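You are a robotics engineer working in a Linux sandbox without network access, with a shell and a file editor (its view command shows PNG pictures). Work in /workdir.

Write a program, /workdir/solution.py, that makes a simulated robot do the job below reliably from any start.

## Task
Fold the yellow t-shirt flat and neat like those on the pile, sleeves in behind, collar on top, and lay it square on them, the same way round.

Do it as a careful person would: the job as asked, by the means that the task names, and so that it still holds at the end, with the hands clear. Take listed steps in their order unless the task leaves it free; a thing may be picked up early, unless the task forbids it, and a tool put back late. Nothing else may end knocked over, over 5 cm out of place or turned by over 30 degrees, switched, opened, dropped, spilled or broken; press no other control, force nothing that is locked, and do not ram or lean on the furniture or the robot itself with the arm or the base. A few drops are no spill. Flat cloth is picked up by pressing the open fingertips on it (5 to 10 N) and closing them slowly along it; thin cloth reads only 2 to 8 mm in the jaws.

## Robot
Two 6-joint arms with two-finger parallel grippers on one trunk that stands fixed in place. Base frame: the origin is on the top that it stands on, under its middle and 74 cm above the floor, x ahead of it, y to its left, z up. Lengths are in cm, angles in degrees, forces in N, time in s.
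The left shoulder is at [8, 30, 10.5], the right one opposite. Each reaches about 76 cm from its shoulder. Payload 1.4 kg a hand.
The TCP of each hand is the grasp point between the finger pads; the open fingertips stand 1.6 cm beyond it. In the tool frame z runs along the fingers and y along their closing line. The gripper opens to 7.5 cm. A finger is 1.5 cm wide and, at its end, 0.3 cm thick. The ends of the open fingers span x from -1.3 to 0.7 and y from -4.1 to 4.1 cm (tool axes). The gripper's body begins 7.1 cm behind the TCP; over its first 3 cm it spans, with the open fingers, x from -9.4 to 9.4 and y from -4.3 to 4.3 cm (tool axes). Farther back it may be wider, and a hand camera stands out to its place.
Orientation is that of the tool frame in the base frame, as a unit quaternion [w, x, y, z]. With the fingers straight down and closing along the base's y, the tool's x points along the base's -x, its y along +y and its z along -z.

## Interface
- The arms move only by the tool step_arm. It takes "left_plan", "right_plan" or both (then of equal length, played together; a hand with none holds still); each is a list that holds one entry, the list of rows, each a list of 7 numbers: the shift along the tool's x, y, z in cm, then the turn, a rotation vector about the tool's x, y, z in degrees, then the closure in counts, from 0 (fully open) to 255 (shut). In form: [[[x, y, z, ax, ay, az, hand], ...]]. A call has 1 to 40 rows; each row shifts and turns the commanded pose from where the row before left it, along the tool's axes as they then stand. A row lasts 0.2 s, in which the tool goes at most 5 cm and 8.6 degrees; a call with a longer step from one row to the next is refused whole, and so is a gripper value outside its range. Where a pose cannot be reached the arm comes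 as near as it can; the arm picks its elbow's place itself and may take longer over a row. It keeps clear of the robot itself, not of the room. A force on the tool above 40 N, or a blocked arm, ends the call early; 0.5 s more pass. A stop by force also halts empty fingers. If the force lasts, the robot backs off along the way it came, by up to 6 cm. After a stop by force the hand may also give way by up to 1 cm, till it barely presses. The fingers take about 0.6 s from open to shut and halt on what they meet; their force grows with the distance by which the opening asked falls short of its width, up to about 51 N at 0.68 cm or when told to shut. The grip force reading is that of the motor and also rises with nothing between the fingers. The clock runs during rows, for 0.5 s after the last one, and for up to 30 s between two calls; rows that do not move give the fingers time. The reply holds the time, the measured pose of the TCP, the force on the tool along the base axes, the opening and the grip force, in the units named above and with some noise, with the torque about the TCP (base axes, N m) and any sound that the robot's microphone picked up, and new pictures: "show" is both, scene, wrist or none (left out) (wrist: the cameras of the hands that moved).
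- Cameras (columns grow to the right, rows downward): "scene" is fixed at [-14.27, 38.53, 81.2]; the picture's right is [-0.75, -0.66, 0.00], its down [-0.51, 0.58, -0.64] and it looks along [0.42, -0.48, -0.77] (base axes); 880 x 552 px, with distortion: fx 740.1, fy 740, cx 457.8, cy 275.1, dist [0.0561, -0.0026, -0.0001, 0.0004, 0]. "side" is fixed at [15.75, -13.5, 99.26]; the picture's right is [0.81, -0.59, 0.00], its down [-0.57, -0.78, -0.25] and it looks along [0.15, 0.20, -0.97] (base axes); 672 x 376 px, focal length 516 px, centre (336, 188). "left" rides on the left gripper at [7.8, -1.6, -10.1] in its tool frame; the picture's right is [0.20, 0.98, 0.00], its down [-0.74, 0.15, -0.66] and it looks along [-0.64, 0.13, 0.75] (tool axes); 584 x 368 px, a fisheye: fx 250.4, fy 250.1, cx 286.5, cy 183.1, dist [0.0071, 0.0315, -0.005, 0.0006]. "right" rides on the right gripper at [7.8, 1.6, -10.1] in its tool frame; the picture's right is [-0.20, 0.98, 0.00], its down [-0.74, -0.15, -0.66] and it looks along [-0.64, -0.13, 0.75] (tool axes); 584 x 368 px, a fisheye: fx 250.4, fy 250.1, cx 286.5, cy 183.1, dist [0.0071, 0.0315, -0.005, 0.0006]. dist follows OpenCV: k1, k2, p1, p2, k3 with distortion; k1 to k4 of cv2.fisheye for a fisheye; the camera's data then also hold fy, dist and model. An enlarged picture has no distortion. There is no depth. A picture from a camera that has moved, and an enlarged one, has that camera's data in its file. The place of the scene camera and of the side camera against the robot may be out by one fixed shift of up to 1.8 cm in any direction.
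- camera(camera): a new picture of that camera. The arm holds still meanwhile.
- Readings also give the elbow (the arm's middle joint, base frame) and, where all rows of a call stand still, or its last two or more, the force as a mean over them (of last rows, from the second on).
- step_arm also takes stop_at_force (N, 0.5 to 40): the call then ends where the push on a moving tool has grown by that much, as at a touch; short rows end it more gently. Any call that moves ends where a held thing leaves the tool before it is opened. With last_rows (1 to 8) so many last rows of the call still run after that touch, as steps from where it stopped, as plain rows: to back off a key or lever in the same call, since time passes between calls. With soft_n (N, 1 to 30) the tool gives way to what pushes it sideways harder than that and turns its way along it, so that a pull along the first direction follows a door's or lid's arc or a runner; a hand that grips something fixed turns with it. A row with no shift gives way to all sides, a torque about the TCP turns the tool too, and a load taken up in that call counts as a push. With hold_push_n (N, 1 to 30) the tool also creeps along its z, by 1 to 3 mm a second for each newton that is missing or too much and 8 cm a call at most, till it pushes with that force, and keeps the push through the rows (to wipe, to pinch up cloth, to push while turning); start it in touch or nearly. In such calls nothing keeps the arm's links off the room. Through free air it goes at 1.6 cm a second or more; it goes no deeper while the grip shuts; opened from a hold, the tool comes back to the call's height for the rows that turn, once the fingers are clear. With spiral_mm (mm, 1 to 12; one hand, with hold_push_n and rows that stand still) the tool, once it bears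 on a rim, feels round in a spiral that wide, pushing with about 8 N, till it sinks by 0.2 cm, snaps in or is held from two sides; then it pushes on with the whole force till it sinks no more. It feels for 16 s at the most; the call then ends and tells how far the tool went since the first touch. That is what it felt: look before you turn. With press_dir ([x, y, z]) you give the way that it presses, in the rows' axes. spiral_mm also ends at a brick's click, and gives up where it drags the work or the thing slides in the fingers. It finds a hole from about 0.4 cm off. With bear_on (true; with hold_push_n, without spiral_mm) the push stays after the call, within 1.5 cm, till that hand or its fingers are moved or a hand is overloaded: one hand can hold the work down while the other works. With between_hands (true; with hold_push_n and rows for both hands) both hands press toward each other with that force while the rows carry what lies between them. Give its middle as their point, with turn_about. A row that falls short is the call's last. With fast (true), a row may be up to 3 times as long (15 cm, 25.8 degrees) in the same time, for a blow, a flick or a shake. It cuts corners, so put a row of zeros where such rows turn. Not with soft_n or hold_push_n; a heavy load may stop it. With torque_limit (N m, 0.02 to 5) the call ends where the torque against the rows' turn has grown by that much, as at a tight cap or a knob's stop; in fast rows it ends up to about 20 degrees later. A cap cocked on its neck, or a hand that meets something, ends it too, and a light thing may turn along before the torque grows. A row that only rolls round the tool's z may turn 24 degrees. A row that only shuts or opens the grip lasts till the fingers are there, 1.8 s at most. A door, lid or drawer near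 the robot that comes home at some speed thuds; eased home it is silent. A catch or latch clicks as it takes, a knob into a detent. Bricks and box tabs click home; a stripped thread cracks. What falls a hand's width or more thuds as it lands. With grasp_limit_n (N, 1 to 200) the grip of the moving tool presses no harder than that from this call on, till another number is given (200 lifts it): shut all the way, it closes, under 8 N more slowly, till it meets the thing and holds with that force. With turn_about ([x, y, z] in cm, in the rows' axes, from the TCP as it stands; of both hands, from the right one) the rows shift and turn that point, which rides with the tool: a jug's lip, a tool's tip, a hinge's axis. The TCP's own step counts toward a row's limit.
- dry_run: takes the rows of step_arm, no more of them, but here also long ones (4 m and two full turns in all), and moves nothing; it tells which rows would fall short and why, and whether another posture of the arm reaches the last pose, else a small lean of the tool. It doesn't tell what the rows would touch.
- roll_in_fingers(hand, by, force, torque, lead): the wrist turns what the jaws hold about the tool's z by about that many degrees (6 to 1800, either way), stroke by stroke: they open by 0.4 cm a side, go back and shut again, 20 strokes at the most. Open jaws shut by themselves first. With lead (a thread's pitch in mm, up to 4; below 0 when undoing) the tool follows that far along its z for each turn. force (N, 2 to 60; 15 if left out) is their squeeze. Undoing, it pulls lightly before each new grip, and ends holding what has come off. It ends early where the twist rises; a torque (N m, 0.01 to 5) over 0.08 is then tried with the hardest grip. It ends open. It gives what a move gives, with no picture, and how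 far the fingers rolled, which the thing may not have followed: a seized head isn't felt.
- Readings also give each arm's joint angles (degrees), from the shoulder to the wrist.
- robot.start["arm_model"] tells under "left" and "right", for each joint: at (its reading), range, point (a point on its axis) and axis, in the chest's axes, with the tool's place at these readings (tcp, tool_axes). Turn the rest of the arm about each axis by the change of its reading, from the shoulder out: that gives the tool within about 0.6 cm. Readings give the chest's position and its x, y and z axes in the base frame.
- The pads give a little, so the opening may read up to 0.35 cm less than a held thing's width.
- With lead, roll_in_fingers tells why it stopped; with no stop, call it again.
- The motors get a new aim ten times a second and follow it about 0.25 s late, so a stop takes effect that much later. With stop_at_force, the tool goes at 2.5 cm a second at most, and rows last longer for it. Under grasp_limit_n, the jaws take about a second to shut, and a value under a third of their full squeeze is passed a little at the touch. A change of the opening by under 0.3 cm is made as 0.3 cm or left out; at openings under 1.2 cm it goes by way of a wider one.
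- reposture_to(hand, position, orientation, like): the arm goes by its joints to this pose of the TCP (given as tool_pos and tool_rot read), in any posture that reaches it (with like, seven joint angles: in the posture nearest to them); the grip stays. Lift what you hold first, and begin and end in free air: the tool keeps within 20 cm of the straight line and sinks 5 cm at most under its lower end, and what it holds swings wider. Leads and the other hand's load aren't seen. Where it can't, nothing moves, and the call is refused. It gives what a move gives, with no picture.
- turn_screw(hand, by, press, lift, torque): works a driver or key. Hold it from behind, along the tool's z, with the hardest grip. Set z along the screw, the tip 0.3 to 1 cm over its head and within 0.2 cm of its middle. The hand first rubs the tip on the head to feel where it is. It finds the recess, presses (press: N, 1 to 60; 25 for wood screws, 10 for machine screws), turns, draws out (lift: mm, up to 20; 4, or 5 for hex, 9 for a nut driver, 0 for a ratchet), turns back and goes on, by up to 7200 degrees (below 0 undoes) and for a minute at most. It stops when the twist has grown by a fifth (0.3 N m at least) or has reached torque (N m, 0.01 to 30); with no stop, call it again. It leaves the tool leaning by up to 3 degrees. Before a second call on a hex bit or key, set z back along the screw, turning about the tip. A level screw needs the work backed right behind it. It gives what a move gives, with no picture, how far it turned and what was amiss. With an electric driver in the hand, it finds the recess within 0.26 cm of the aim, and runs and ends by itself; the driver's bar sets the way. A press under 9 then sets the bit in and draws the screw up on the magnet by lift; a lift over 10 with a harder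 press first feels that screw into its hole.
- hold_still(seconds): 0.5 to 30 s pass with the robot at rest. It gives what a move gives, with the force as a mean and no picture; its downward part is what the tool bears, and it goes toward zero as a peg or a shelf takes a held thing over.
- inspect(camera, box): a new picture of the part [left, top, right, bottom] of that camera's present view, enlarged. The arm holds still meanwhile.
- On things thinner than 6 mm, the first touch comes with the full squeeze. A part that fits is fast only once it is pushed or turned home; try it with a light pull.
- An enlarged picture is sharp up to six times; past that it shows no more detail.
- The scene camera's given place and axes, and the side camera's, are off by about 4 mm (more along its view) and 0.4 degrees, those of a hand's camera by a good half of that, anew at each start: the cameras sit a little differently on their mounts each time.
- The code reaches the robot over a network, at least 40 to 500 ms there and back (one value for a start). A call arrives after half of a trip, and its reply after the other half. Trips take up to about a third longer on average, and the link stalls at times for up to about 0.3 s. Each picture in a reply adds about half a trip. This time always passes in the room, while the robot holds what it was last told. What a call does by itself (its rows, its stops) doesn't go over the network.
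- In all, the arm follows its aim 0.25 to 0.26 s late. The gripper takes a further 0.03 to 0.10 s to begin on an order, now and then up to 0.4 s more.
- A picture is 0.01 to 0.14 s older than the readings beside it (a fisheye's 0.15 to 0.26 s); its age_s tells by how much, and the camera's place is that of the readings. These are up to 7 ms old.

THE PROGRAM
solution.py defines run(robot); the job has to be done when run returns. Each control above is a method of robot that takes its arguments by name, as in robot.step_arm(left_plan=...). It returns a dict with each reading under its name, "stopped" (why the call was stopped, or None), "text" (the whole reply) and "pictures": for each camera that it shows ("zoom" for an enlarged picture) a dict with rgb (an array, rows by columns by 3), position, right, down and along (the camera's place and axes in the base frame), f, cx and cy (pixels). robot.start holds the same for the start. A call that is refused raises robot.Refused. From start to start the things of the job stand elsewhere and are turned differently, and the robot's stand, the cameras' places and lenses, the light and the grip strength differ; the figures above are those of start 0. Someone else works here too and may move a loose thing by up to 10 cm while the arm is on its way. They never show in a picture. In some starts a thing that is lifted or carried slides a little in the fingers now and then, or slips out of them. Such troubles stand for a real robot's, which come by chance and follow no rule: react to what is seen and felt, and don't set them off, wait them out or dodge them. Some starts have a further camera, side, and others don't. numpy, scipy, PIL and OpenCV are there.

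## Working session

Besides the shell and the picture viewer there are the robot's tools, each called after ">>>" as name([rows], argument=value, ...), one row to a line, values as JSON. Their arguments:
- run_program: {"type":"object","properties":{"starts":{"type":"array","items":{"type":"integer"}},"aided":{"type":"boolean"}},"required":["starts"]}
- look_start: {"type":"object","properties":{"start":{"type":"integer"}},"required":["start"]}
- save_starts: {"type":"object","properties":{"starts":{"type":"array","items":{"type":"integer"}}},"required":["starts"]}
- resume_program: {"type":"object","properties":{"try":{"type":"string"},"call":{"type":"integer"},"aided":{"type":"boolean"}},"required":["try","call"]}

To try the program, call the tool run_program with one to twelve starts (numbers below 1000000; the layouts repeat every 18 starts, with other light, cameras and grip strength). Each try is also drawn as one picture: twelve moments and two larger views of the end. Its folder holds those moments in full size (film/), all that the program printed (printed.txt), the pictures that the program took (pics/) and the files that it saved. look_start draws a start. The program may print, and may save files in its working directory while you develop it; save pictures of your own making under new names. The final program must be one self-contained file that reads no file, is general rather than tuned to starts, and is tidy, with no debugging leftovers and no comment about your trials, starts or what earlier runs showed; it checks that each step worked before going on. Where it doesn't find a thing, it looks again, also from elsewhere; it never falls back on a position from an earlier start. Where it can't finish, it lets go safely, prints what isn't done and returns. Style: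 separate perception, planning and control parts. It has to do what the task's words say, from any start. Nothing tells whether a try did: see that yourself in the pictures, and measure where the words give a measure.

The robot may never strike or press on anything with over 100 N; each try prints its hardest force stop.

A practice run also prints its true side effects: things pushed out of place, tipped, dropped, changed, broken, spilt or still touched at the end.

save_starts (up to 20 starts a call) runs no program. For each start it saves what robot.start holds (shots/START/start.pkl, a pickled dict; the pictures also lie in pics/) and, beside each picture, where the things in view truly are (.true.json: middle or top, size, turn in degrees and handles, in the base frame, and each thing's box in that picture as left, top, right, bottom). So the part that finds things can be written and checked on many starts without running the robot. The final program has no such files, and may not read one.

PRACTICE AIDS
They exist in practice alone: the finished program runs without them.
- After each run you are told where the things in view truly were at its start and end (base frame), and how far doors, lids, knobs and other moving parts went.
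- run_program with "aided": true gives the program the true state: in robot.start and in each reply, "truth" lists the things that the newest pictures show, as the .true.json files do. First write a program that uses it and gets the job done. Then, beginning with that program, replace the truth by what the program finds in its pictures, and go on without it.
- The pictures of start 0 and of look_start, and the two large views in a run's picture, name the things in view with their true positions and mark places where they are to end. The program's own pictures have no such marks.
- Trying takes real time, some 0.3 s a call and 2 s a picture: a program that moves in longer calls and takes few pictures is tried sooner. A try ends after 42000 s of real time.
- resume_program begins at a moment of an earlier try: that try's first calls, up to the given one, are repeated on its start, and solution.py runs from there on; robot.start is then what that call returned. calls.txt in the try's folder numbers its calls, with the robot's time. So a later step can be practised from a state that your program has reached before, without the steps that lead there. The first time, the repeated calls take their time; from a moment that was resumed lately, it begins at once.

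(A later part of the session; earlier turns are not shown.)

```bash
cd /workdir && cat src/b_percept.py
```

```text
# ======================================================================================
# Perception
# ======================================================================================

CELL = 0.25
GRID_ORIGIN = np.array([-20.0, -85.0])
GRID = GRID_ORIGIN + CELL * np.moveaxis(np.indices((340, 680)), 0, -1)
TABLE_TINT = 0.78, 1.21


def sampled(image, pixels):
    pixels = np.asarray(pixels, np.float32)
    rows = pixels.reshape(-1, pixels.shape[-2], 2)
    return cv2.remap(image, rows[..., 0], rows[..., 1], cv2.INTER_LINEAR).reshape(pixels.shape[:-1] + image.shape[2:])


def on_grid(layer, points):
    """Values of a plan-view layer at points of the table plane."""
    cells = np.clip(np.rint((np.asarray(points)[..., :2] - GRID_ORIGIN) / CELL).astype(int), 0, np.array(layer.shape[:2]) - 1)
    return layer[cells[..., 0], cells[..., 1]]


def grown(mask, by):
    """The mask widened by so many cm, or narrowed if that is negative."""
    disc = cv2.getStructuringElement(cv2.MORPH_ELLIPSE, (2 * int(round(abs(by) / CELL)) + 1,) * 2)
    return (cv2.dilate if by > 0 else cv2.erode)(mask.astype(np.uint8), disc) > 0


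def largest_patch(mask):
    labels, count = ndimage.label(mask)
    return labels == 1 + np.argmax(np.bincount(labels.ravel())[1:]) if count else mask


def hull_of(mask):
    corners = cv2.convexHull(cv2.findNonZero(mask.astype(np.uint8)))
    return cv2.fillConvexPoly(np.zeros(mask.shape, np.uint8), corners, 1) > 0


def depth_of(mask):
    """For each cell, how far it lies inside the mask."""
    return CELL * cv2.distanceTransform(mask.astype(np.uint8), cv2.DIST_L2, 5)


def area_of(mask):
    return np.count_nonzero(mask) * CELL ** 2


def balanced(rgb):
    """The picture without its colour cast, judged by the blue table."""
    r, g, b = (rgb[::4, ::4].reshape(-1, 3).astype(np.float32) + 4).T
    table = (r > 0.64 * g) & (r < 0.95 * g) & (b > g) & (b < 1.5 * g) & (b > 1.2 * r) & (g > 45) & (b < 250)
    if table.sum() < 200:
        return rgb
    gain = [TABLE_TINT[0] / np.median(r[table] / g[table]), 1, TABLE_TINT[1] / np.median(b[table] / g[table])]
    return np.clip(rgb * np.float32(gain / np.max(gain)), 0, 255).astype(np.uint8)


class Colours:
    """Colour classes of a picture, from ratios that do not depend on its brightness."""

    def __init__(self, rgb):
        r, g, b = np.moveaxis(cv2.GaussianBlur(rgb.astype(np.float32), (0, 0), 0.7) + 4, -1, 0)
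        self.value = np.maximum(np.maximum(r, g), b)
        self.yellow = (b < 0.58 * g) & (g > 0.62 * r) & (g < 1.06 * r) & (r > 35)
        self.warm = (b < 0.85 * g) & (g > 0.55 * r) & (g < 1.1 * r) & (r > 30)
        self.orange = (g < 0.58 * r) & (b < 0.5 * r) & (r > 60)
        self.teal = (r < 0.65 * g) & (b < 1.14 * g) & (b > 0.72 * g) & (g > 30)
        self.blue = (b > 1.08 * g) & (g > 1.08 * r) & (b > 1.27 * r) & (b > 35)
        self.pale = (b > 0.78 * g) & (r > 0.85 * b) & (g > 0.8 * r)


def camera_shift(view):
    """How far a fixed camera truly stands from its given place, judged by the dark plates under the arms."""
    points, normals = [], []
    for side in (1, -1):
        for x in np.arange(PLATE_X[0] + 0.6, PLATE_X[1] - 0.5, 0.4):
            points += [(x, side * PLATE_Y[0]), (x, side * PLATE_Y[1])]
            normals += [(0, -side), (0, side)]
        for y in np.r_[PLATE_Y[0] + np.arange(0.6, 7, 0.6), PLATE_Y[1] - np.arange(0.6, 7, 0.6)]:
            points += [(PLATE_X[0], side * y), (PLATE_X[1], side * y)]
            normals += [(-1, 0), (1, 0)]
    points, normals = at_height(points, 0.2), at_height(normals, 0.0)
    rgb = view.rgb.astype(np.float32)
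    blue = cv2.GaussianBlur(np.maximum(rgb[..., 2] - rgb[..., 0], 0), (0, 0), 0.7)
    dark = cv2.GaussianBlur((rgb.max(-1) < 110).astype(np.float32), (0, 0), 0.7)
    best = np.zeros(3)
    for span, step, gap in ((3.0, 0.5, 0.5), (0.6, 0.15, 0.25)):
        axis = np.arange(-span, span + 1e-6, step)
        shifts = best + grid_of(axis, axis, axis)
        inner = view.project(points - gap * normals - shifts[:, None])
        outer = view.project(points + gap * normals - shifts[:, None])
        score = (np.maximum(sampled(blue, outer) - sampled(blue, inner), 0) * sampled(dark, inner)).sum(1)
        best = shifts[np.argmax(score / max(score.max(), 1) - 0.004 * (shifts ** 2).sum(1))]
    return best


def unblocked(view, balls):
    """Picture mask that is 1 where none of the balls (x, y, z, radius) or the stand is in the way."""
    mask = view.clear.copy()
    stand = [(x - POLE_LEAN * z, y, z, 0.8 * radius) for x, y, top, radius in POSTS for z in np.arange(0, top + 1, 2.0)]
    for *centre, radius in [*balls, *stand]:
        depth = (centre - view.pos) @ view.axes[2]
        if depth > 1:
            pixel = view.project(centre)
            cv2.circle(mask, (int(pixel[0]), int(pixel[1])), int((radius + 0.7) * view.focal[0] / depth), 0, -1)
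    return mask


class PlanView:
    """The table from straight above, put together from several pictures; earlier ones take precedence."""

    def __init__(self, views, balls, z=0.4):
        self.rgb = np.zeros(GRID.shape[:2] + (3,), np.uint8)
        self.seen = np.zeros(GRID.shape[:2], bool)
        self.z = z
        for view in views:
            self.add(view, balls)

    def add(self, view, balls):
        pixels = view.project(at_height(GRID, self.z))
        new = (sampled(unblocked(view, balls), pixels) > 0.99) & ~self.seen
        self.rgb[new] = sampled(balanced(view.rgb), pixels)[new]
        self.seen |= new


def find_table(plan):
    """Front edge (x), right edge and left edge (y) of the blue top, as far as it is seen."""
    top = grown(grown(Colours(plan.rgb).blue & plan.seen, -1.5), 1.5)
    top &= largest_patch(grown(top, 12))
    edges = []
    for axis, way in ((0, 1), (1, -1), (1, 1)):
        ends = np.where(top, way * GRID[..., axis], -np.inf).max(axis)
        edges.append(way * np.sort(ends)[-int(8 / CELL)])
    return edges


@dataclass
class Outline:
    """The shirt from above: its region, its rim (anticlockwise, in steps of RIM_STEP, at height z) and its print."""
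    mask: np.ndarray
    rim: np.ndarray
    normals: np.ndarray
    sure: np.ndarray
    printed: np.ndarray
    z: float

    def corners(self, reach=3.0):
        """Indices of the rim's outward corners, with the angle and the inward direction along the whole rim."""
        count = int(reach / RIM_STEP)
        back, ahead = np.roll(self.rim, count, 0) - self.rim, np.roll(self.rim, -count, 0) - self.rim
        angle = (angle_of(back) - angle_of(ahead)) % 360
        sharpest = angle == ndimage.minimum_filter1d(angle, 2 * count - 1, mode="wrap")
        return np.flatnonzero(sharpest & (angle < 155) & self.sure), angle, heading(angle_of(ahead) + angle / 2)


RIM_STEP = 0.5


def outline_of(mask, seen, ink, z):
    contour = max(cv2.findContours(mask.astype(np.uint8), cv2.RETR_EXTERNAL, cv2.CHAIN_APPROX_NONE)[0], key=len)
    rim = ndimage.gaussian_filter1d(GRID_ORIGIN + CELL * contour[:, 0, ::-1], 1.2, axis=0, mode="wrap")
    rim = resampled(np.r_[rim, rim[:1]], RIM_STEP)
    normals = turned(unit(np.roll(rim, -2, 0) - np.roll(rim, 2, 0)), -90)
    return Outline(mask, rim, normals, on_grid(grown(seen, -0.75), rim), ink & grown(mask, -1.0), z)


def find_shirt(plan, table, folded=False):
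    """The outline of the yellow shirt on the table (a mask), or None. A folded one is taken to run straight where it is hidden."""
    colours = Colours(plan.rgb)
    core = grown(grown(colours.yellow & plan.seen & table, -0.25), 0.25)
    core &= largest_patch(grown(core, 1.5))
    if area_of(core) < 60:
        return None
    core = ndimage.binary_propagation(core, mask=colours.yellow & plan.seen & grown(table, 4))
    filled = ndimage.binary_fill_holes(core | (grown(core, 0.25) & colours.warm & table))
    bright = colours.value > 0.75 * np.median(colours.value[core])
    ink = (colours.pale & bright | colours.orange) & plan.seen & grown(grown(filled, 4), -4)
    ink = grown(grown(ink, -0.25), 0.25) & grown(table, -0.5)
    mask = largest_patch(ndimage.binary_fill_holes(grown(grown(filled | ink, 0.25), -0.25)))
    if folded:
        mask |= hull_of(mask) & ~plan.seen
    return outline_of(mask, plan.seen, ink | colours.blue, plan.z)


@dataclass
class Frame:
    """A shirt's own axes on the table: from the middle of its collar end, x runs down its length."""
    origin: np.ndarray
    angle: float

    def place(self, points):
        return self.origin + turned(points, self.angle)

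    def local(self, points):
        return turned(np.asarray(points)[..., :2] - self.origin, -self.angle)


@dataclass
class Match(Frame):
    """A placing of the flat pattern on an outline; fit tells for each pattern point how well it lies on the rim."""
    fit: np.ndarray
    score: float


def likely_placings(pattern, rim, normals, count=70):
    """Origins and angles of the pattern that many pairs of like-turned rim and pattern points vote for."""
    turn = angle_of(normals)[:, None] - angle_of(pattern.normals)
    corner = rim.min(0) - 35
    size = (rim.max(0) + 36 - corner).astype(int)
    found = []
    for angle in range(0, 360, 4):
        i, j = np.nonzero(np.abs(wrapped(turn - angle)) < 12)
        cells = np.rint(rim[i] - turned(pattern.points[j] - pattern.middle, angle) - corner).astype(int)
        weight = 1 / np.sqrt(np.bincount(pattern.edge))[pattern.edge[j]]
        votes = np.bincount(cells[:, 0] * size[1] + cells[:, 1], weight, size.prod()).reshape(size)
        votes = cv2.GaussianBlur(votes.astype(np.float32), (0, 0), 0.8)
        peaks = np.argwhere((votes == cv2.dilate(votes, np.ones((5, 5)))) & (votes > 0.75 * votes.max()))
        found += [(votes[tuple(p)], *(corner + p - turned(pattern.middle, angle)), angle) for p in peaks]
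    found = np.array(sorted(found, reverse=True)[:count])
    return found[:, 1:3], found[:, 3]


def settle(points, normals, outline, origins, angles, tolerance=0.7):
    """Shifts and turns each placing of a shape till it lies best on the rim. Returns origins, angles and the fit of each point."""
    rim = outline.rim[outline.sure]
    tree = cKDTree(np.c_[rim, 3 * outline.normals[outline.sure]])
    for slack in np.maximum([1.5, 1.2, 0.9, 0, 0, 0], tolerance):
        arms, facing = turned(points, angles[:, None]), turned(normals, angles[:, None])
        gap, nearest = tree.query(np.concatenate([origins[:, None] + arms, 3 * facing], -1), distance_upper_bound=3)
        fit = np.exp(-0.5 * (gap / slack) ** 2)
        miss = ((rim[nearest % len(rim)] - origins[:, None] - arms) * facing).sum(-1)
        slope = np.concatenate([facing, (turned(arms, 90) * facing).sum(-1, keepdims=True)], -1)
        step = np.linalg.solve(np.einsum("kn,kni,knj->kij", fit, slope, slope) + np.diag([1, 1, 100]),
                               np.einsum("kn,kni->ki", fit * miss, slope)[..., None])[..., 0]
        origins, angles = origins + step[:, :2], angles + np.degrees(step[:, 2])
    return origins, angles, np.minimum(1.25 * fit, 1)


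def match_pattern(pattern, outline, print_bonus=3.0):
    """The distinct ways in which part of the pattern fits the outline, best first."""
    placings = likely_placings(pattern, outline.rim[outline.sure], outline.normals[outline.sure])
    cloth, ink = GRID[::6, ::6][outline.mask[::6, ::6]], GRID[outline.printed]
    matches = []
    for origin, angle, row in zip(*settle(pattern.points, pattern.normals, outline, *placings)):
        match = Match(origin, angle, row, 0.0)
        edges = (np.sqrt(np.bincount(pattern.edge, row) + 1) - 1).sum()
        corners = (row[pattern.corners - 2] * row[pattern.corners + 1]).sum()
        match.score = 2 * edges + 2 * corners + 8 * (pattern.outside(match.local(cloth)) < 0.5).mean()
        if len(ink) > 50 and length(match.local(ink.mean(0)) - PRINT) < 5:
            match.score += print_bonus
        matches.append(match)
    distinct = []
    for match in sorted(matches, key=lambda m: -m.score):
        if all(abs(wrapped(match.angle - m.angle)) > 15 or length(match.origin - m.origin) > 6 for m in distinct):
            distinct.append(match)
    return distinct


def recognise(outline):
    """The match of the open pattern, if one is clearly the best; else None."""
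    best, *others = match_pattern(OPEN, outline)
    return best if best.score > max([25.5] + [match.score for match in others]) + 2.5 else None


def follow(frame, before, part, after, shift):
    """The frame of a part of the rim (a mask of its points) that should have moved by about this shift; None if it lies elsewhere."""
    origins, angles, fit = settle(frame.local(before.rim[part]), turned(before.normals[part], -frame.angle), after,
                                  frame.origin + np.outer([1.0, 0.5, 0.0], shift), np.full(3, frame.angle))
    best = np.argmax(fit.sum(1) - np.arange(3))
    return Frame(origins[best], angles[best]) if fit[best].sum() * RIM_STEP > 10 else None


def print_area(outline, frame):
    """How much of the print shows, where it belongs."""
    return area_of(outline.printed & (length(frame.local(GRID) - PRINT) < 9))


def local_shift(outline, frame, part, reach):
    """How far a part of the pattern (a mask of its points) has to be shifted, in the frame's axes, to lie on the rim."""
    axis = np.arange(-reach, reach + 0.01, 0.2)
    shifts = grid_of(axis, axis)
    tree = cKDTree(np.c_[frame.local(outline.rim), turned(outline.normals, -frame.angle)])
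    gaps = tree.query(np.c_[OPEN.points, OPEN.normals][part] + np.c_[shifts, 0 * shifts][:, None])[0]
    return shifts[np.argmin(np.minimum(gaps, 1.2).mean(1) + 0.01 * length(shifts))]


@dataclass
class Slab(Frame):
    """A folded shirt as a rectangle, with what spoils that shape."""
    length: float = FOLDED_LENGTH
    width: float = FOLDED_WIDTH
    taper: float = 0.0
    skew: float = 0.0
    overhang: float = 0.0
    fill: float = 1.0
    collar: float = 0.0

    def middle(self):
        return self.place([self.length / 2, 0])

    def moved(self, middle, angle):
        return replace(self, origin=middle - self.length / 2 * heading(angle), angle=angle)

    def rim(self):
        """The points of the folded pattern, scaled to its size."""
        return FOLDED.points * [self.length / FOLDED_LENGTH, self.width / FOLDED_WIDTH]

    def distance(self, other):
        """About how far the corners of another slab lie from where they would if it lay square on this one."""
        return length(other.middle() - self.middle()) + 0.2 * abs(wrapped(other.angle - self.angle))

    def edge_errors(self, rim):
        """How far a rim's least and greatest x and y, in this slab's frame, lie from its own edges."""
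        local = self.local(rim)
        return np.r_[local.min(0), local.max(0)] - [0, -self.width / 2, self.length, self.width / 2]

    def flaw(self, wanted_length):
        """Its worst fault, as a multiple of what is allowed."""
        faults = [self.length - wanted_length, self.width - FOLDED_WIDTH, self.taper, self.skew, self.overhang, 1 - self.fill, self.collar]
        return (np.abs(faults) / [1.8, 2.0, 2.8, 2.8, 1.5, 0.11, 1.8]).max()

    def outside(self, points):
        """How far points lie outside the rectangle; negative inside it."""
        size = np.array([self.length, self.width])
        return (abs(self.local(points) - [self.length / 2, 0]) - size / 2).max(-1)


def median_line(x, y):
    """Slope and offset of a line through points, unmoved by a few strays."""
    i, j = np.nonzero(x[:, None] - x > 3)
    slope = np.median((y[i] - y[j]) / (x[i] - x[j])) if len(i) else 0.0
    return slope, np.median(y - slope * x)


def folded_edge(outline, frame, side):
    """How far a shirt's folded side lies from its middle line at the collar and at the hem, and by how much it bulges."""
    (x, y), facing = (frame.local(outline.rim) * [1, side]).T, side * turned(outline.normals, -frame.angle)[:, 1]
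    slope, offset = median_line(x[facing > 0.8], y[facing > 0.8])
    return offset + slope * np.array([0, SHIRT_LENGTH]), (y - slope * x - offset).max()


def fit_slab(outline, angle):
    """The rectangle of a folded shirt whose length runs from the collar roughly in this direction."""
    frame = Frame(GRID[outline.mask].mean(0), angle)
    for _ in range(3):
        (x, y), facing = frame.local(outline.rim).T, turned(outline.normals, -frame.angle)
        sides = [(side * facing[:, 1] > 0.8) & (side * y > 0) for side in (1, -1)]
        (left_slope, left), (right_slope, right) = (median_line(x[side], y[side]) for side in sides)
        frame = Frame(frame.place([0, (left + right) / 2]), frame.angle + np.degrees((left_slope + right_slope) / 2))
    end = (facing[:, 0] > 0.8) & (x > 0)
    skew, far = median_line(y[end], x[end])
    near = np.sort(x)[2]
    slab = Slab(frame.place([near, 0]), frame.angle, far - near, left - right)
    slab.taper, slab.skew = (left_slope - right_slope) * slab.length, skew * slab.width
    slab.overhang = slab.outside(outline.rim).max()
    slab.fill = outline.mask[slab.outside(GRID) < 0].mean()
    slab.collar = local_shift(outline, slab, length(OPEN.points) < 7.5, 4.6)[1]
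    return slab


def relocate(slab, outline):
    """The slab, moved onto an outline that shows part of it; None if there is no such outline near it."""
    if outline is None or outline.sure.sum() < 20:
        return None
    tries = grid_of(*2 * [np.arange(-6, 7, 3)], np.arange(-20, 21, 10))
    middles, angles, fit = settle(slab.rim() - [slab.length / 2, 0], FOLDED.normals, outline,
                                  slab.middle() + tries[:, :2], slab.angle + tries[:, 2], 1.5)
    best = np.argmax(fit.sum(1))
    log("NOTE relocate", fit[best].mean().round(2), (fit[best].sum() / outline.sure.sum() / RIM_STEP).round(2))  # dev
    return slab.moved(middles[best], angles[best]) if fit[best].sum() > max(22, 0.55 * outline.sure.sum() * RIM_STEP) else None


def pile_outline(plan):
    """The outline of the teal shirt on top of the pile, or None."""
    colours = Colours(plan.rgb)
    teal = grown(grown(colours.teal & plan.seen, -0.25), 0.25)
    teal &= largest_patch(grown(grown(teal, -0.5), 3))
    if area_of(teal) < 40:
        return None
    ink = colours.pale & (colours.value > 1.1 * np.median(colours.value[teal])) | colours.orange
    outline = outline_of(hull_of(teal), plan.seen & ~colours.yellow & grown(teal, 3), ink, plan.z)
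    return outline if outline.sure.sum() > 20 else None


def find_pile(plan, angle=None):
    """The match of the folded pattern that agrees best with the pile's rim and print, and roughly with this angle; or None."""
    outline = pile_outline(plan)
    matches = match_pattern(FOLDED, outline, 12.0) if outline else []
    return next((match for match in matches if angle is None or abs(wrapped(match.angle - angle)) < 40), None)


def camera_error(view, pile):
    """The correction of a hand camera's pose with which the pile appears in its true shape and at its known place."""
    outline = pile_outline(PlanView([view], [], PILE_RIM_HEIGHT))
    pixels = view.project(at_height(outline.rim[outline.sure], outline.z))

    def misfit(change):
        return np.r_[FOLDED.outside(pile.local(view.corrected(change).on_plane(pixels, outline.z))), 0.08 * change]

    def slopes(change):
        return np.array([misfit(change + step) - misfit(change - step) for step in np.eye(6) / 4]).T * 2

    return optimize.least_squares(misfit, np.zeros(6), slopes, loss="soft_l1", f_scale=0.5, max_nfev=20).x


def moved_pile(plan, pile):
    """Where the pile now stands if it shows well outside its known place; else None."""
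    beside = pile.outside(GRID)
    stray = grown(Colours(plan.rgb).teal & plan.seen & (beside > 1.5) & (beside < 14), -0.5)
    return find_pile(plan, pile.angle) if area_of(stray) > 12 else None
```

```bash
cd /workdir && ls runs | tail -40; for d in runs/040_* runs/039_* runs/038_*; do [ -d $d ] || continue; echo "$d: $(grep -E '^== s|NOTE near|TROUBLE' $d/log.txt | awk '{ if ($1=="==") printf "%s ", $3; else if ($2=="near") printf "[%s %s %s] ", $3,$4,$5; else printf "! " }')"; done
```

```text
030_start32
030_start35
030_start41
031_start42
031_start43
031_start44
031_start45
031_start46
031_start47
031_start48
031_start49
031_start50
031_start51
031_start52
031_start53
032_start47
033_start47
034_start47
035_start47
036_start47
037_start47
038_start47
039_start54
039_start55
039_start56
039_start61
039_start63
039_start67
040_start72
040_start74
040_start75
040_start76
040_start77
040_start79
040_start81
040_start83
040_start84
040_start85
040_start88
040_start99
runs/040_start72: pile pile pile corner corner corner corner ! side fold fold first [11.8 9.3 0.3] fold fold first [11.0 9.7 0.2] first [10.6 9.9 0.2] track strip corner corner side fold fold first [11.1 9.3 0.2] first [11.1 9.4 0.2] track strip strip track packet pile pile close close laid 
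runs/040_start74: pile pile pile corner corner corner corner corner corner side fold fold first [9.7 9.0 0.2] first [9.1 9.9 0.3] track strip strip track packet pile pile pile close close laid 
runs/040_start75: pile pile pile corner corner corner side side fold first [9.8 8.3 0.4] first [10.0 8.4 0.7] track strip strip track packet pile pile pile close close laid corner corner corner side 
runs/040_start76: pile pile corner corner corner side fold fold first [9.7 11.2 0.0] side side side shoulder side corner side corner corner side corner ! shoulder 
runs/040_start77: pile pile corner corner corner corner side ! corner side side ! side corner side side fold first [11.6 9.7 0.3] fold fold first [11.0 8.2 0.3] fold fold first [9.2 8.8 0.3] first [9.3 9.4 0.3] track strip strip track packet pile pile close close laid 
runs/040_start79: pile pile corner corner corner corner corner side fold first [10.2 8.3 0.3] first [10.1 8.9 0.5] track strip strip track packet pile pile close close close close laid 
runs/040_start81: pile pile corner corner corner side ! side fold fold first [10.7 8.9 0.3] first [10.3 9.3 0.2] ! first [10.4 9.3 0.3] track strip strip strip corner corner side fold fold first [11.4 9.0 0.3] fold fold first [11.3 10.0 0.2] 
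runs/040_start83: pile pile corner corner corner side side fold first [10.5 8.7 0.2] first [10.6 9.2 0.4] track strip strip track packet pile pile close close laid 
runs/040_start84: pile pile pile corner corner corner corner corner corner side corner corner corner ! corner ! shoulder ! corner corner side ! side ! side shoulder side shoulder 
runs/040_start85: pile pile corner corner corner corner fold first [10.1 7.2 1.2] side fold first [9.0 7.4 0.2] fold fold first [7.6 7.7 0.2] fold side fold side fold corner 
runs/040_start88: pile pile corner corner corner side ! side ! side ! shoulder side fold fold first [10.5 9.1 0.3] first [10.5 9.2 0.3] track strip side side side shoulder side shoulder 
runs/040_start99: pile pile corner corner corner corner ! corner ! corner corner side corner corner shoulder side fold first [9.2 8.9 0.2] first [9.6 9.4 0.3] track strip strip strip strip strip ! strip track packet pile pile close close laid 
runs/039_start54: pile pile corner corner corner corner side corner corner corner ! corner corner side side shoulder 
runs/039_start55: pile pile corner corner corner side side fold first [10.7 8.8 0.2] first [10.6 9.3 0.3] track strip strip strip track packet pile pile close close laid 
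runs/039_start56: pile pile corner corner corner side corner side side side fold ! fold ! fold ! shoulder side 
runs/039_start61: pile pile corner corner corner side fold first [10.8 9.6 0.2] first [10.4 10.2 0.4] track strip strip track packet pile pile close close laid 
runs/039_start63: pile pile pile corner corner corner corner corner ! side fold first [11.1 9.7 0.3] fold fold first [10.3 9.5 0.1] first [10.1 10.0 0.3] ! first [10.1 9.9 0.3] ! first [10.0 10.0 0.3] ! first [10.3 10.1 0.2] first [10.9 10.0 0.2] ! ! first [10.9 10.1 0.2] ! first [10.9 10.1 0.2] track strip corner 
runs/039_start67: pile pile corner corner corner corner corner side side fold ! side fold fold first [10.1 10.9 0.0] first [9.4 11.8 0.2] side ! side side 
runs/038_start47: pile pile packet packet packet laid laid laid laid 
```

```bash
cd /workdir && cat tmp/tw.py; cat tmp/w.py; cat ed.py; cat turn.py; cat troubles.py; ls exp
```

```text
exec(open('devlib.py').read())
import re
class P: pass
rows=[]
for d in sorted(glob.glob('runs/03[129]_start*')+glob.glob('runs/04*_start*')):
    if not os.path.exists(d+'/log.txt'): continue
    seq=[]
    for l in open(d+'/log.txt'):
        m=re.match(r'== (s\d+) (corner|side|shoulder|fold|first)',l)
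        if not m or not os.path.exists(f'{d}/{m[1]}.npz'): continue
        z=np.load(f'{d}/{m[1]}.npz'); p=P(); p.rgb,p.seen,p.z=z['rgb'],z['seen'],0.4
        if p.rgb.shape[:2]!=GRID.shape[:2] or not len(z['truth']): continue
        o=find_shirt(p,(GRID[...,0]<55)&(abs(GRID[...,1])<45)); t=z['truth']
        h=t[np.argmax(t[:2,0]),:2]; idx=o.corners()[0]
        tw=length(o.rim[idx]-h).min() if len(idx) else -1
        seq.append(f"{tw:.1f} {m[2][:3]}{'2' if l.count('array')==2 and m[2]=='corner' else ''}")
    print(d[5:],' > '.join(seq))
import glob,re,os,numpy as np
for d in sorted(glob.glob('runs/03[19]_start*')+glob.glob('runs/04*_start*')):
    ls=[l for l in open(d+'/log.txt') if 'truth' not in l and 'picture' not in l]
    for i,l in enumerate(ls):
        m=re.match(r'== (s\d+) fold \d+ A\d+ P(\d+)',l)
        if not m: continue
        g=[np.array(x.replace(',',' ').split(),float) for x in re.findall(r'array\(\[(.*?)\]\)',l)]
        hem='left' if g[1][1]>g[0][1] else 'right'
        w={'left':[],'right':[]}; e={'left':[],'right':[]}; j=i+1
        while j<len(ls) and not ls[j].startswith('=='):
            k=re.search(r'(left|right) aim \[(.*?)\] err \[(.*?)\] w (\S+)',ls[j])
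            if k: w[k[1]].append(k[4]); e[k[1]].append(k[3])
            j+=1
        nxt=ls[j][3:18].strip() if j<len(ls) else ''
        near=ls[j+1].strip() if j+1<len(ls) and 'near' in ls[j+1] else ''
        oth='left' if hem=='right' else 'right'
        print(d[5:8],d.split('start')[1],m[1],'P'+m[2],hem[0],w[hem][1:4],'sh',w[oth][1:3],'x %.0f %.0f'%(g[0][0],g[1][0]),nxt,near)
def ed(f,*pairs):
    f='/workdir/src/'+{'a':'a_model.py','b':'b_percept.py','c':'c_plan.py','d':'d_control.py'}.get(f,f); s=open(f).read()
    for a,b in zip(pairs[::2],pairs[1::2]):
        assert s.count(a)==1,(s.count(a),a); s=s.replace(a,b)
    open(f,'w').write(s)
def cut(f,a,b,new):
    f='/workdir/src/'+{'a':'a_model.py','b':'b_percept.py','c':'c_plan.py','d':'d_control.py'}.get(f,f); s=open(f).read(); i=s.index(a); j=s.index(b,i) if b else len(s); open(f,'w').write(s[:i]+new+s[j:])
"""turn.py RUNDIR...: hand and shirt in the true pile frame during the turnover"""
exec(open('/workdir/devlib.py').read())
import re
for d in sys.argv[1:]:
    on=False; print('--',d); t=None
    for l in open(d+'/log.txt'):
        m=re.search(r'truth pile (\[.*?\]) (\S+)',l)
        if m:
            PILE.update(centre=eval(m[1]),yaw=float(m[2]))
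            if on: print('      pile moved',t.local(true_pile().origin),true_pile().angle-t.angle)
        m=re.search(r'truth (\[\[.*\]\]) neck (\[.*?\]) open \S+ top (\S+)',l)
        if m: last=np.array(eval(m[1])+[eval(m[2])]),m[3]
        if 'NOTE turnover' in l or 'NOTE z0' in l or re.match(r'== s.. pile \[',l) or ('laid' in l and 'slab' in l): print(l.strip())
        if 'NOTE packet' in l: on=True; m=True; t=true_pile()
        if l.startswith('STEP') and 'square' not in l: on=False
        if on and m: print('      cloth',t.local(last[0]).round(1).tolist(),last[1])
        m=re.search(r'(left|right) aim \[(.*?)\] err \[(.*?)\] w (\S+) F (.*)',l)
        if on and m:
            a=np.array(m[2].split(),float); p=a[:3]+np.array(m[3].split(),float); print('   tip',t.local(p),p[2].round(1),'err',m[3],'w',m[4],m[5])
"""troubles.py RUN [pattern]: list troubles, montage of the sketches before"""
import sys,glob,re,cv2
from mont import mont
ims=[];L=[]
for d in sorted(glob.glob(f'runs/{sys.argv[1]}_start*')):
    ls=[l.rstrip() for l in open(d+'/log.txt') if 'truth' not in l]
    for i,l in enumerate(ls):
        if l.startswith('TROUBLE') and (len(sys.argv)<3 or re.search(sys.argv[2],l)):
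            s=max(j for j in range(i) if ls[j].startswith('==')); t=max(j for j in range(i) if ls[j].startswith('t='))
            n=sum(x.startswith('t=') for x in ls[s:i])
            print(d.split('start')[1],ls[s][3:13],'call',n,l[8:75]); 
            for x in ls[t+1:i]: print('    ',re.sub(r'\s+',' ',x)[:120])
            ims.append(cv2.imread(f'{d}/{ls[s][3:6]}.jpg')); L.append(d.split('start')[1]+' '+ls[s][3:6]+' '+l[8:50])
if ims: cv2.imwrite('tmp/a.jpg',mont(ims,5 if len(ims)>12 else 4,380 if len(ims)>12 else 440,L),[1,88])
a.py
base.py
cal.py
first.py
hang.py
lib.py
page.py
resume.py
set.py
```

```bash
cd /workdir && python tmp/tw.py; python tmp/w.py | cut -c1-170
```

```text
031_start42 8.0 cor > 1.0 cor > 3.0 cor > 0.6 cor > 6.6 cor2 > 0.7 sid > 22.4 sid > 0.7 sid > 0.7 cor > 0.7 cor2 > 0.3 cor2 > 0.4 cor2 > 0.3 cor2 > 0.6 cor > 1.4 cor2 > 8.7 sid > 9.1 cor2 > 8.0 cor2
031_start43 8.5 cor > 2.0 cor > 7.7 cor2 > 5.4 sid > 0.1 sid > 1.7 fol > 1.1 fol > 1.6 fir > 1.7 fir > 1.6 sid > 2.9 fol > 2.8 fir > 2.9 sid > 4.8 sid > 4.3 sid > 6.3 sho > 6.5 sid
031_start44 7.4 cor > 6.4 cor > 10.9 cor2 > 10.7 sid > 10.6 sid > 0.7 fol > 0.4 fol > 0.5 fir > 0.5 fir > 1.0 fir > 0.5 fir > 0.7 fir > 0.7 fir > 0.7 fir > 0.5 fol > 6.2 sid > 6.1 sid > 5.6 sid > 5.1 sho > 5.3 sid
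031_start45 7.7 cor > 9.4 cor2 > 6.6 cor2 > 0.3 sid > 0.3 sid > 0.3 sid > 0.5 cor2 > 9.8 sid > 1.1 sid > 2.7 fol > 2.4 fir > 2.1 fol > 2.9 fol > 2.9 fir > 3.0 fol > 3.5 fol > 4.2 fir
031_start46 7.5 cor > 0.2 cor > 16.5 cor2 > 10.8 sid > 0.9 sid > 1.3 sid > 2.3 fol > 2.6 sid > 3.4 fol > 2.9 sid > 3.8 fol > 3.9 sid > 3.9 sid > 4.0 sid > 8.2 sho > 5.6 sid
031_start47 7.0 cor > 3.4 cor > 3.0 cor > 5.3 cor2 > 0.6 sid > 0.4 fol > 0.5 fol > 0.5 fir > 0.7 fir > 0.8 sid > 1.4 fol > 1.8 fir > 1.8 fol > 1.8 fol > 2.1 fir > 2.1 fol > 2.3 fol > 3.0 fir > 3.0 sid
031_start48 8.6 cor > 1.4 cor > 2.9 cor > 5.3 cor2 > 11.2 sid > 6.6 cor2 > 6.6 cor2 > 7.8 cor2 > 0.8 cor > 0.3 cor2 > 10.4 sid > 0.7 sid > 0.5 fol > 0.9 fir > 0.9 fir > 0.8 sid
031_start49 7.6 cor > 1.5 cor > 0.3 cor2 > 14.7 sid > 0.3 fol > 0.8 fir > 0.8 fir > 0.8 fir > 0.8 fir > 0.8 fir > 0.4 fir > 0.8 fir > 0.4 fol > 1.6 fol > 2.0 fir > 2.0 fol > 2.4 fol > 3.1 fir > 2.9 fol > 2.9 fol > 3.2 fir
031_start50 8.5 cor > 1.8 cor > 2.6 cor > 7.7 cor2 > 10.3 cor2 > 9.4 cor2 > 7.9 cor2 > 9.0 cor2 > 6.6 sid > 6.7 cor2 > 11.3 cor2 > 0.6 sid > 0.6 sid > 0.2 sid
031_start51 8.6 cor > 1.3 cor > 13.8 cor2 > 14.5 sid > 1.8 fol > 2.1 fir > 1.7 fir > 1.7 sid > 3.4 fol > 3.1 fir > 3.0 fir > 2.9 cor2 > 9.0 sid > 7.5 sid > 4.0 fol > 4.8 fir > 4.8 fol > 4.6 fol > 5.4 fir > 5.5 fir
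031_start52 7.8 cor > 0.3 cor > 6.8 cor2 > 12.1 sid > 0.8 fol > 0.6 fol > 0.4 fir > 0.2 fir > 0.5 fir > 0.5 fir > 0.5 fir > 0.5 fir > 0.5 fir > 0.5 fol > 0.7 fol > 0.8 fir > 1.0 fir > 1.1 fir > 1.0 fir > 1.0 fir > 0.6 fir > 0.8 fir
031_start53 8.7 cor > 0.2 cor > 6.8 cor2 > 10.1 sid > 0.3 sid > 0.6 fol > 1.0 fol > 0.8 fir > 0.7 fir > 0.8 sid > 0.9 fol > 7.1 fir > 5.8 fir > 5.8 cor2 > 6.4 cor2 > 7.4 cor2 > 8.9 cor2
032_start47 0.8 fir > 0.8 fir
039_start54 8.6 cor > 2.9 cor > 5.0 cor > 7.2 cor2 > 10.9 sid > 0.2 cor2 > 10.4 cor2 > 1.2 cor2 > 1.0 cor2 > 0.2 cor2 > 0.6 sid > 2.5 sid > 2.7 sho
039_start55 7.3 cor > 0.5 cor > 0.3 cor2 > 10.8 sid > 0.1 sid > 0.8 fol > 1.1 fir > 1.1 fir
039_start56 7.1 cor > 2.2 cor > 1.4 cor2 > 0.6 sid > 0.5 cor2 > 9.7 sid > 7.1 sid > 0.6 sid > 0.6 fol > 0.3 fol > 0.7 fol > 0.8 sho > 10.1 sid
039_start61 7.7 cor > 6.8 cor > 2.1 cor2 > 11.3 sid > 1.3 fol > 0.9 fir > 0.9 fir
039_start63 7.7 cor > 5.6 cor > 8.0 cor > 1.1 cor > 2.0 cor2 > 0.5 sid > 0.5 fol > 0.4 fir > 0.7 fol > 0.6 fol > 1.5 fir > 1.5 fir > 1.6 fir > 1.8 fir > 1.4 fir > 1.6 fir > 1.4 fir > 1.4 fir > 3.9 cor
039_start67 7.4 cor > 6.6 cor > 6.5 cor > 5.8 cor2 > 7.7 cor2 > 5.4 sid > 4.3 sid > 1.0 fol > 0.9 sid > 0.7 fol > 0.7 fol > 6.5 fir > 6.5 fir > 6.3 sid > 6.3 sid > 6.4 sid
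040_start72 7.8 cor > 3.8 cor > 2.6 cor2 > 14.3 cor2 > 13.7 sid > 0.6 fol > 0.8 fol > 0.4 fir > 0.4 fol > 0.2 fol > 0.0 fir > 0.4 fir > 4.4 cor > 6.7 cor2 > 0.8 sid > 0.5 fol > 0.9 fol > 0.9 fir > 0.9 fir
040_start74 8.3 cor > 0.6 cor > 3.1 cor > 3.8 cor > 0.3 cor > 1.6 cor2 > 3.8 sid > 1.4 fol > 0.7 fol > 1.1 fir > 1.1 fir
040_start75 7.2 cor > 0.1 cor > 6.3 cor2 > 10.4 sid > 0.2 sid > 1.1 fol > 0.5 fir > 0.6 fir > 1.0 cor > 8.4 cor2 > 0.9 cor2 > 0.7 sid
040_start76 8.0 cor > 1.9 cor > 0.7 cor2 > 0.6 sid > 0.7 fol > 0.9 fol > 6.3 fir > 6.3 sid > 7.4 sid > 7.9 sid > 7.3 sho > 8.1 sid > 8.2 cor2 > 8.6 sid > 10.5 cor2 > 12.5 cor2 > 4.5 sid > 9.1 cor2 > 8.9 sho
040_start77 7.4 cor > 5.4 cor > 5.2 cor > 8.2 cor2 > 0.7 sid > 0.2 cor2 > 0.6 sid > 0.4 sid > 0.4 sid > 0.3 cor2 > 11.7 sid > 0.6 sid > 1.1 fol > 0.6 fir > 0.5 fol > 0.8 fol > 0.7 fir > 0.7 fol > 1.8 fol > 1.6 fir > 1.6 fir
040_start79 7.6 cor > 0.8 cor > 1.5 cor2 > 0.6 cor2 > 0.8 cor2 > 1.0 sid > 1.2 fol > 0.7 fir > 1.1 fir
040_start81 7.6 cor > 4.4 cor2 > 6.8 cor2 > 0.4 sid > 0.4 sid > 0.4 fol > 0.8 fol > 0.8 fir > 0.8 fir > 0.7 fir > 4.1 cor > 1.5 cor2 > 0.8 sid > 1.0 fol > 0.6 fol > 1.1 fir > 1.1 fol > 1.1 fol > 1.8 fir
040_start83 7.4 cor > 3.3 cor > 12.1 cor2 > 10.4 sid > 0.2 sid > 0.1 fol > 0.2 fir > 0.2 fir
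040_start84 8.5 cor > 2.9 cor > 11.5 cor > 10.8 cor2 > 13.0 cor > 9.5 cor2 > 8.8 sid > 6.0 cor2 > 9.7 cor2 > 0.2 cor2 > 0.2 cor2 > 0.1 sho > 0.0 cor > 0.6 cor2 > 11.9 sid > 12.1 sid > 12.2 sid > 0.3 sho > 0.7 sid > 0.6 sho
040_start85 7.6 cor > 0.5 cor > 15.9 cor > 10.3 cor2 > 10.4 fol > 2.1 fir > 1.8 sid > 1.3 fol > 1.9 fir > 2.0 fol > 1.2 fol > 3.0 fir > 3.0 fol > 4.0 sid > 4.4 fol > 5.5 sid > 5.2 fol > 6.6 cor2
040_start88 8.4 cor > 0.1 cor > 6.0 cor2 > 0.7 sid > 0.6 sid > 0.6 sid > 0.5 sho > 0.6 sid > 0.8 fol > 0.4 fol > 1.4 fir > 1.4 fir > 2.7 sid > 3.5 sid > 4.2 sid > 5.0 sho > 5.4 sid > 6.2 sho
040_start99 7.8 cor > 16.5 cor2 > 0.9 cor2 > 0.6 cor2 > 0.6 cor2 > 0.7 cor2 > 0.7 cor2 > 11.5 sid > 12.2 cor2 > 9.6 cor2 > 0.4 sho > 0.1 sid > 2.0 fol > 2.0 fir > 1.9 fir
031 43 s08 P0 l ['0.35', '0.35', '0.35'] sh ['0.35', '0.35'] x 35 40 s09 fold 48 A11 
031 43 s09 P24 l ['0.38', '0.38', '0.38'] sh ['0.35', '0.35'] x 35 34 s10 first [] NOTE near 9.2 7.8 0.2
031 43 s13 P14 l ['0.41', '0.41', '0.41'] sh ['0.38', '0.38'] x 29 36 s14 first [] NOTE near 9.7 7.2 0.3
031 44 s08 P0 l ['0.37', '0.35', '0.35'] sh ['0.33', '0.33'] x 29 33 s09 fold 57 A11 
031 44 s09 P34 l ['0.33', '0.33', '0.33'] sh ['0.4', '0.4'] x 36 34 s10 first [] NOTE near 8.9 9.7 0.3
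031 44 s17 P0 l ['0.24', '0.24', '0.24'] sh ['0.37', '0.37'] x 35 36 s18 side 39 A11 
031 45 s12 P16 l ['0.4', '0.4', '0.4'] sh ['0.4', '0.4'] x 29 37 s13 first [] NOTE near 7.8 9.2 0.2
031 45 s14 P0 l ['0.4', '0.38', '0.38'] sh ['0.29', '0.29'] x 32 34 s15 fold 42 A10 
031 45 s15 P28 l ['0.44', '0.32', '0.29'] sh ['0.42', '0.29'] x 33 34 s16 first [] NOTE near 7.2 8.5 0.3
031 45 s17 P0 l ['0.27', '0.27', '0.25'] sh ['0.4', '0.4'] x 32 33 s18 fold 37 A10 
031 45 s18 P27 l ['0.29', '0.29', '0.27'] sh ['0.44', '0.4'] x 32 35 s19 first [] NOTE near 7.1 10.3 0.3
031 46 s09 P0 l ['0.29', '0.29', '0.28'] sh ['0.32', '0.34'] x 30 36 s10 side 43 A10 
031 46 s11 P0 l ['0.29', '0.29', '0.28'] sh ['0.32', '0.32'] x 30 36 s12 side 43 A10 
031 46 s13 P0 l ['0.35', '0.34', '0.34'] sh ['0.34', '0.34'] x 30 36 s14 side 38 A10 
031 47 s08 P0 l ['0.39', '0.38', '0.38'] sh ['0.36', '0.36'] x 38 36 s09 fold 50 A10 
031 47 s09 P23 l ['0.29', '0.29', '0.29'] sh ['0.39', '0.38'] x 36 32 s10 first [] NOTE near 9.6 8.8 0.2
031 47 s13 P10 l ['0.32', '0.31', '0.29'] sh ['0.36', '0.36'] x 32 33 s14 first [] NOTE near 7.9 7.4 0.2
031 47 s15 P0 l ['0.38', '0.38', '0.36'] sh ['0.36', '0.35'] x 35 31 s16 fold 45 A10 
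031 47 s16 P30 l ['0.41', '0.39', '0.39'] sh ['0.42', '0.42'] x 35 32 s17 first [] NOTE near 7.5 8.1 0.3
031 47 s18 P0 l ['0.36', '0.36', '0.36'] sh ['0.28', '0.27'] x 35 32 s19 fold 45 A10 
031 47 s19 P37 l ['0.36', '0.34', '0.34'] sh ['0.41', '0.41'] x 36 32 s20 first [] NOTE near 6.7 7.9 0.2
031 48 s15 P10 r ['0.35', '0.35', '0.35'] sh ['0.4', '0.4'] x 31 37 s16 first [] NOTE near 9.1 9.1 0.2
031 49 s07 P12 l ['0.36', '0.36', '0.36'] sh ['0.34', '0.34'] x 34 32 s08 first [] NOTE near 9.0 8.6 0.2
031 49 s15 P0 l ['0.36', '0.36', '0.36'] sh ['0.34', '0.34'] x 35 32 s16 fold 51 A10 
031 49 s16 P24 l ['0.39', '0.36', '0.36'] sh ['0.34', '0.34'] x 35 31 s17 first [] NOTE near 6.0 8.4 0.3
031 49 s18 P0 l ['0.34', '0.34', '0.31'] sh ['0.31', '0.31'] x 34 31 s19 fold 44 A10 
031 49 s19 P34 l ['0.34', '0.34', '0.34'] sh ['0.36', '0.36'] x 34 31 s20 first [] NOTE near 5.5 8.1 0.4
031 49 s21 P0 l ['0.36', '0.36', '0.36'] sh ['0.39', '0.39'] x 33 31 s22 fold 39 A10 
031 49 s22 P30 l ['0.31', '0.31', '0.31'] sh ['0.39', '0.39'] x 34 31 s23 first [] NOTE near 5.3 8.4 0.3
031 51 s08 P6 l ['0.39', '0.39', '0.39'] sh ['0.35', '0.35'] x 32 38 s09 first [] NOTE near 8.8 7.8 0.2
031 51 s12 P22 l ['0.43', '0.43', '0.39'] sh ['0.35', '0.35'] x 31 36 s13 first [] NOTE near 8.6 9.1 0.2
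031 51 s18 P23 l ['0.39', '0.39', '0.35'] sh ['0.31', '0.31'] x 32 36 s19 first [] NOTE near 7.4 9.1 0.3
031 51 s20 P0 l ['0.31', '0.27', '0.23'] sh ['0.35', '0.35'] x 33 33 s21 fold 35 A10 
031 51 s21 P18 l ['0.35', '0.35', '0.35'] sh ['0.27', '0.27'] x 32 33 s22 first [] NOTE near 8.3 7.9 0.2
031 52 s07 P0 l ['0.28', '0.28', '0.28'] sh ['0.35', '0.35'] x 31 35 s08 fold 55 A11 
031 52 s08 P27 l ['0.3', '0.3', '0.28'] sh ['0.44', '0.3'] x 35 34 s09 first [] NOTE near 8.2 9.7 0.4
031 52 s16 P0 l ['0.39', '0.39', '0.37'] sh ['0.3', '0.3'] x 36 35 s17 fold 55 A11 
031 52 s17 P31 l ['0.37', '0.35', '0.32'] sh ['0.39', '0.39'] x 36 34 s18 first [] NOTE near 9.4 9.8 0.5
031 53 s08 P14 l ['0.0', '4.55'] sh ['0.4', '4.55'] x 32 36 s09 fold 45 A11 
031 53 s09 P14 l ['0.4', '0.4', '0.4'] sh ['0.38', '0.38'] x 33 36 s10 first [] NOTE near 9.3 8.9 0.4
031 53 s13 P6 l ['0.25', '0.25', '0.23'] sh ['0.38', '0.38'] x 30 36 s14 first [] NOTE near 8.9 9.2 0.4
039 55 s08 P29 l ['0.37', '0.36', '0.36'] sh ['0.4', '0.4'] x 34 36 s09 first [] NOTE near 10.7 8.8 0.2
039 56 s11 P13 r ['0.4', '0.4', '0.36'] sh ['0.36', '0.36'] x 32 38 s12 fold 53 A11 
039 56 s12 P0 r ['0.36', '0.36', '0.36'] sh ['0.42', '0.42'] x 32 30 s13 fold 56 A11 
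039 56 s13 P32 r ['0.42', '0.42', '0.4'] sh ['0.36', '0.36'] x 33 30 s14 shoulder 52 
039 61 s07 P16 r ['0.42', '0.4', '0.39'] sh ['0.39', '0.38'] x 32 40 s08 first [] NOTE near 10.8 9.6 0.2
039 63 s10 P33 r ['0.37', '0.34', '0.34'] sh ['0.31', '0.31'] x 35 38 s11 first [] NOTE near 11.1 9.7 0.3
039 63 s12 P0 r ['0.34', '0.34', '0.31'] sh ['0.37', '0.34'] x 38 36 s13 fold 50 A11 
039 63 s13 P38 r ['0.34', '0.34', '0.31'] sh ['0.31', '0.31'] x 38 36 s14 first [] NOTE near 10.3 9.5 0.1
039 67 s10 P10 r ['0.0', '4.32'] sh ['0.3', '4.58'] x 29 33 s11 side 40 A10 
039 67 s12 P0 r ['0.19', '0.19', '0.19'] sh ['0.32', '0.32'] x 30 34 s13 fold 54 A12 
039 67 s13 P32 r ['0.25', '0.25', '0.24'] sh ['0.38', '0.37'] x 35 35 s14 first [] NOTE near 10.1 10.9 0.0
040 72 s09 P44 r ['0.51', '0.51', '0.31'] sh ['0.37', '0.37'] x 24 18 s10 fold 52 A12 
040 72 s10 P44 r ['0.41', '0.41', '0.41'] sh ['0.37', '0.37'] x 38 34 s11 first [] NOTE near 11.8 9.3 0.3
040 72 s12 P0 r ['0.37', '0.37', '0.34'] sh ['0.37', '0.37'] x 38 34 s13 fold 55 A12 
040 72 s13 P38 r ['0.41', '0.41', '0.37'] sh ['0.37', '0.37'] x 37 35 s14 first [] NOTE near 11.0 9.7 0.2
040 72 s21 P0 r ['0.27', '0.27', '0.24'] sh ['0.37', '0.34'] x 34 37 s22 fold 53 A11 
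040 72 s22 P28 r ['0.44', '0.41', '0.41'] sh ['0.37', '0.37'] x 36 34 s23 first [] NOTE near 11.1 9.3 0.2
040 74 s11 P0 l ['0.43', '0.39', '0.23'] sh ['0.43', '0.43'] x 33 40 s12 fold 47 A11 
040 74 s12 P36 l ['0.31', '0.27', '0.27'] sh ['0.43', '0.39'] x 36 35 s13 first [] NOTE near 9.7 9.0 0.2
040 75 s09 P33 l ['0.36', '0.34', '0.34'] sh ['0.36', '0.36'] x 38 36 s10 first [] NOTE near 9.8 8.3 0.4
040 76 s07 P0 l ['0.38', '0.38', '0.38'] sh ['0.38', '0.38'] x 36 36 s08 fold 52 A11 
040 76 s08 P23 l ['0.26', '0.26', '0.26'] sh ['0.42', '0.42'] x 36 35 s09 first [] NOTE near 9.7 11.2 0.0
040 77 s15 P44 r ['0.35', '0.35', '0.35'] sh ['0.3', '0.29'] x 37 39 s16 first [] NOTE near 11.6 9.7 0.3
040 77 s17 P0 r ['0.38', '0.38', '0.35'] sh ['0.4', '0.38'] x 37 34 s18 fold 50 A11 
040 77 s18 P37 r ['0.29', '0.29', '0.27'] sh ['0.35', '0.35'] x 37 33 s19 first [] NOTE near 11.0 8.2 0.3
040 77 s20 P0 r ['0.32', '0.32', '0.22'] sh ['0.3', '0.29'] x 36 33 s21 fold 46 A11 
040 77 s21 P44 r ['0.38', '0.38', '0.38'] sh ['0.38', '0.38'] x 35 34 s22 first [] NOTE near 9.2 8.8 0.3
040 79 s09 P16 l ['0.43', '0.43', '0.43'] sh ['0.35', '0.35'] x 32 35 s10 first [] NOTE near 10.2 8.3 0.3
040 81 s08 P0 l ['0.43', '0.4', '0.39'] sh ['0.38', '0.38'] x 35 36 s09 fold 50 A11 
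040 81 s09 P26 l ['0.38', '0.38', '0.36'] sh ['0.43', '0.43'] x 36 35 s10 first [] NOTE near 10.7 8.9 0.3
040 81 s20 P0 l ['0.4', '0.4', '0.4'] sh ['0.32', '0.32'] x 32 38 s21 fold 52 A11 
040 81 s21 P34 l ['0.38', '0.38', '0.36'] sh ['0.38', '0.38'] x 37 33 s22 first [] NOTE near 11.4 9.0 0.3
040 81 s23 P0 l ['0.42', '0.42', '0.4'] sh ['0.34', '0.34'] x 36 34 s24 fold 51 A11 
040 81 s24 P34 l ['0.4', '0.39', '0.38'] sh ['0.4', '0.4'] x 37 35 s25 first [] NOTE near 11.3 10.0 0.2
040 83 s08 P21 l ['0.31', '0.31', '0.31'] sh ['0.34', '0.34'] x 33 35 s09 first [] NOTE near 10.5 8.7 0.2
040 85 s07 P27 l ['0.29', '0.29', '0.29'] sh ['0.4', '0.36'] x 40 14 s08 first [] NOTE near 10.1 7.2 1.2
040 85 s10 P13 l ['0.4', '0.39', '0.38'] sh ['0.34', '0.34'] x 31 34 s11 first [] NOTE near 9.0 7.4 0.2
040 85 s12 P0 l ['0.4', '0.4', '0.39'] sh ['0.36', '0.36'] x 34 32 s13 fold 45 A10 
040 85 s13 P34 l ['0.46', '0.45', '0.29'] sh ['0.38', '0.36'] x 34 32 s14 first [] NOTE near 7.6 7.7 0.2
040 85 s15 P0 l ['0.36', '0.36', '0.34'] sh ['0.33', '0.33'] x 33 32 s16 side 37 A10 
040 85 s17 P0 l ['0.4', '0.4', '0.38'] sh ['0.38', '0.38'] x 30 35 s18 side 34 A10 
040 85 s19 P0 l ['0.36', '0.34', '0.34'] sh ['0.4', '0.39'] x 30 37 s20 corner None 
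040 88 s11 P0 r ['0.39', '0.39', '0.35'] sh ['0.35', '0.31'] x 32 37 s12 fold 53 A11 
040 88 s12 P34 r ['0.35', '0.35', '0.35'] sh ['0.39', '0.39'] x 36 34 s13 first [] NOTE near 10.5 9.1 0.3
040 99 s15 P16 l ['0.39', '0.39', '0.36'] sh ['0.39', '0.39'] x 31 38 s16 first [] NOTE near 9.2 8.9 0.2
```

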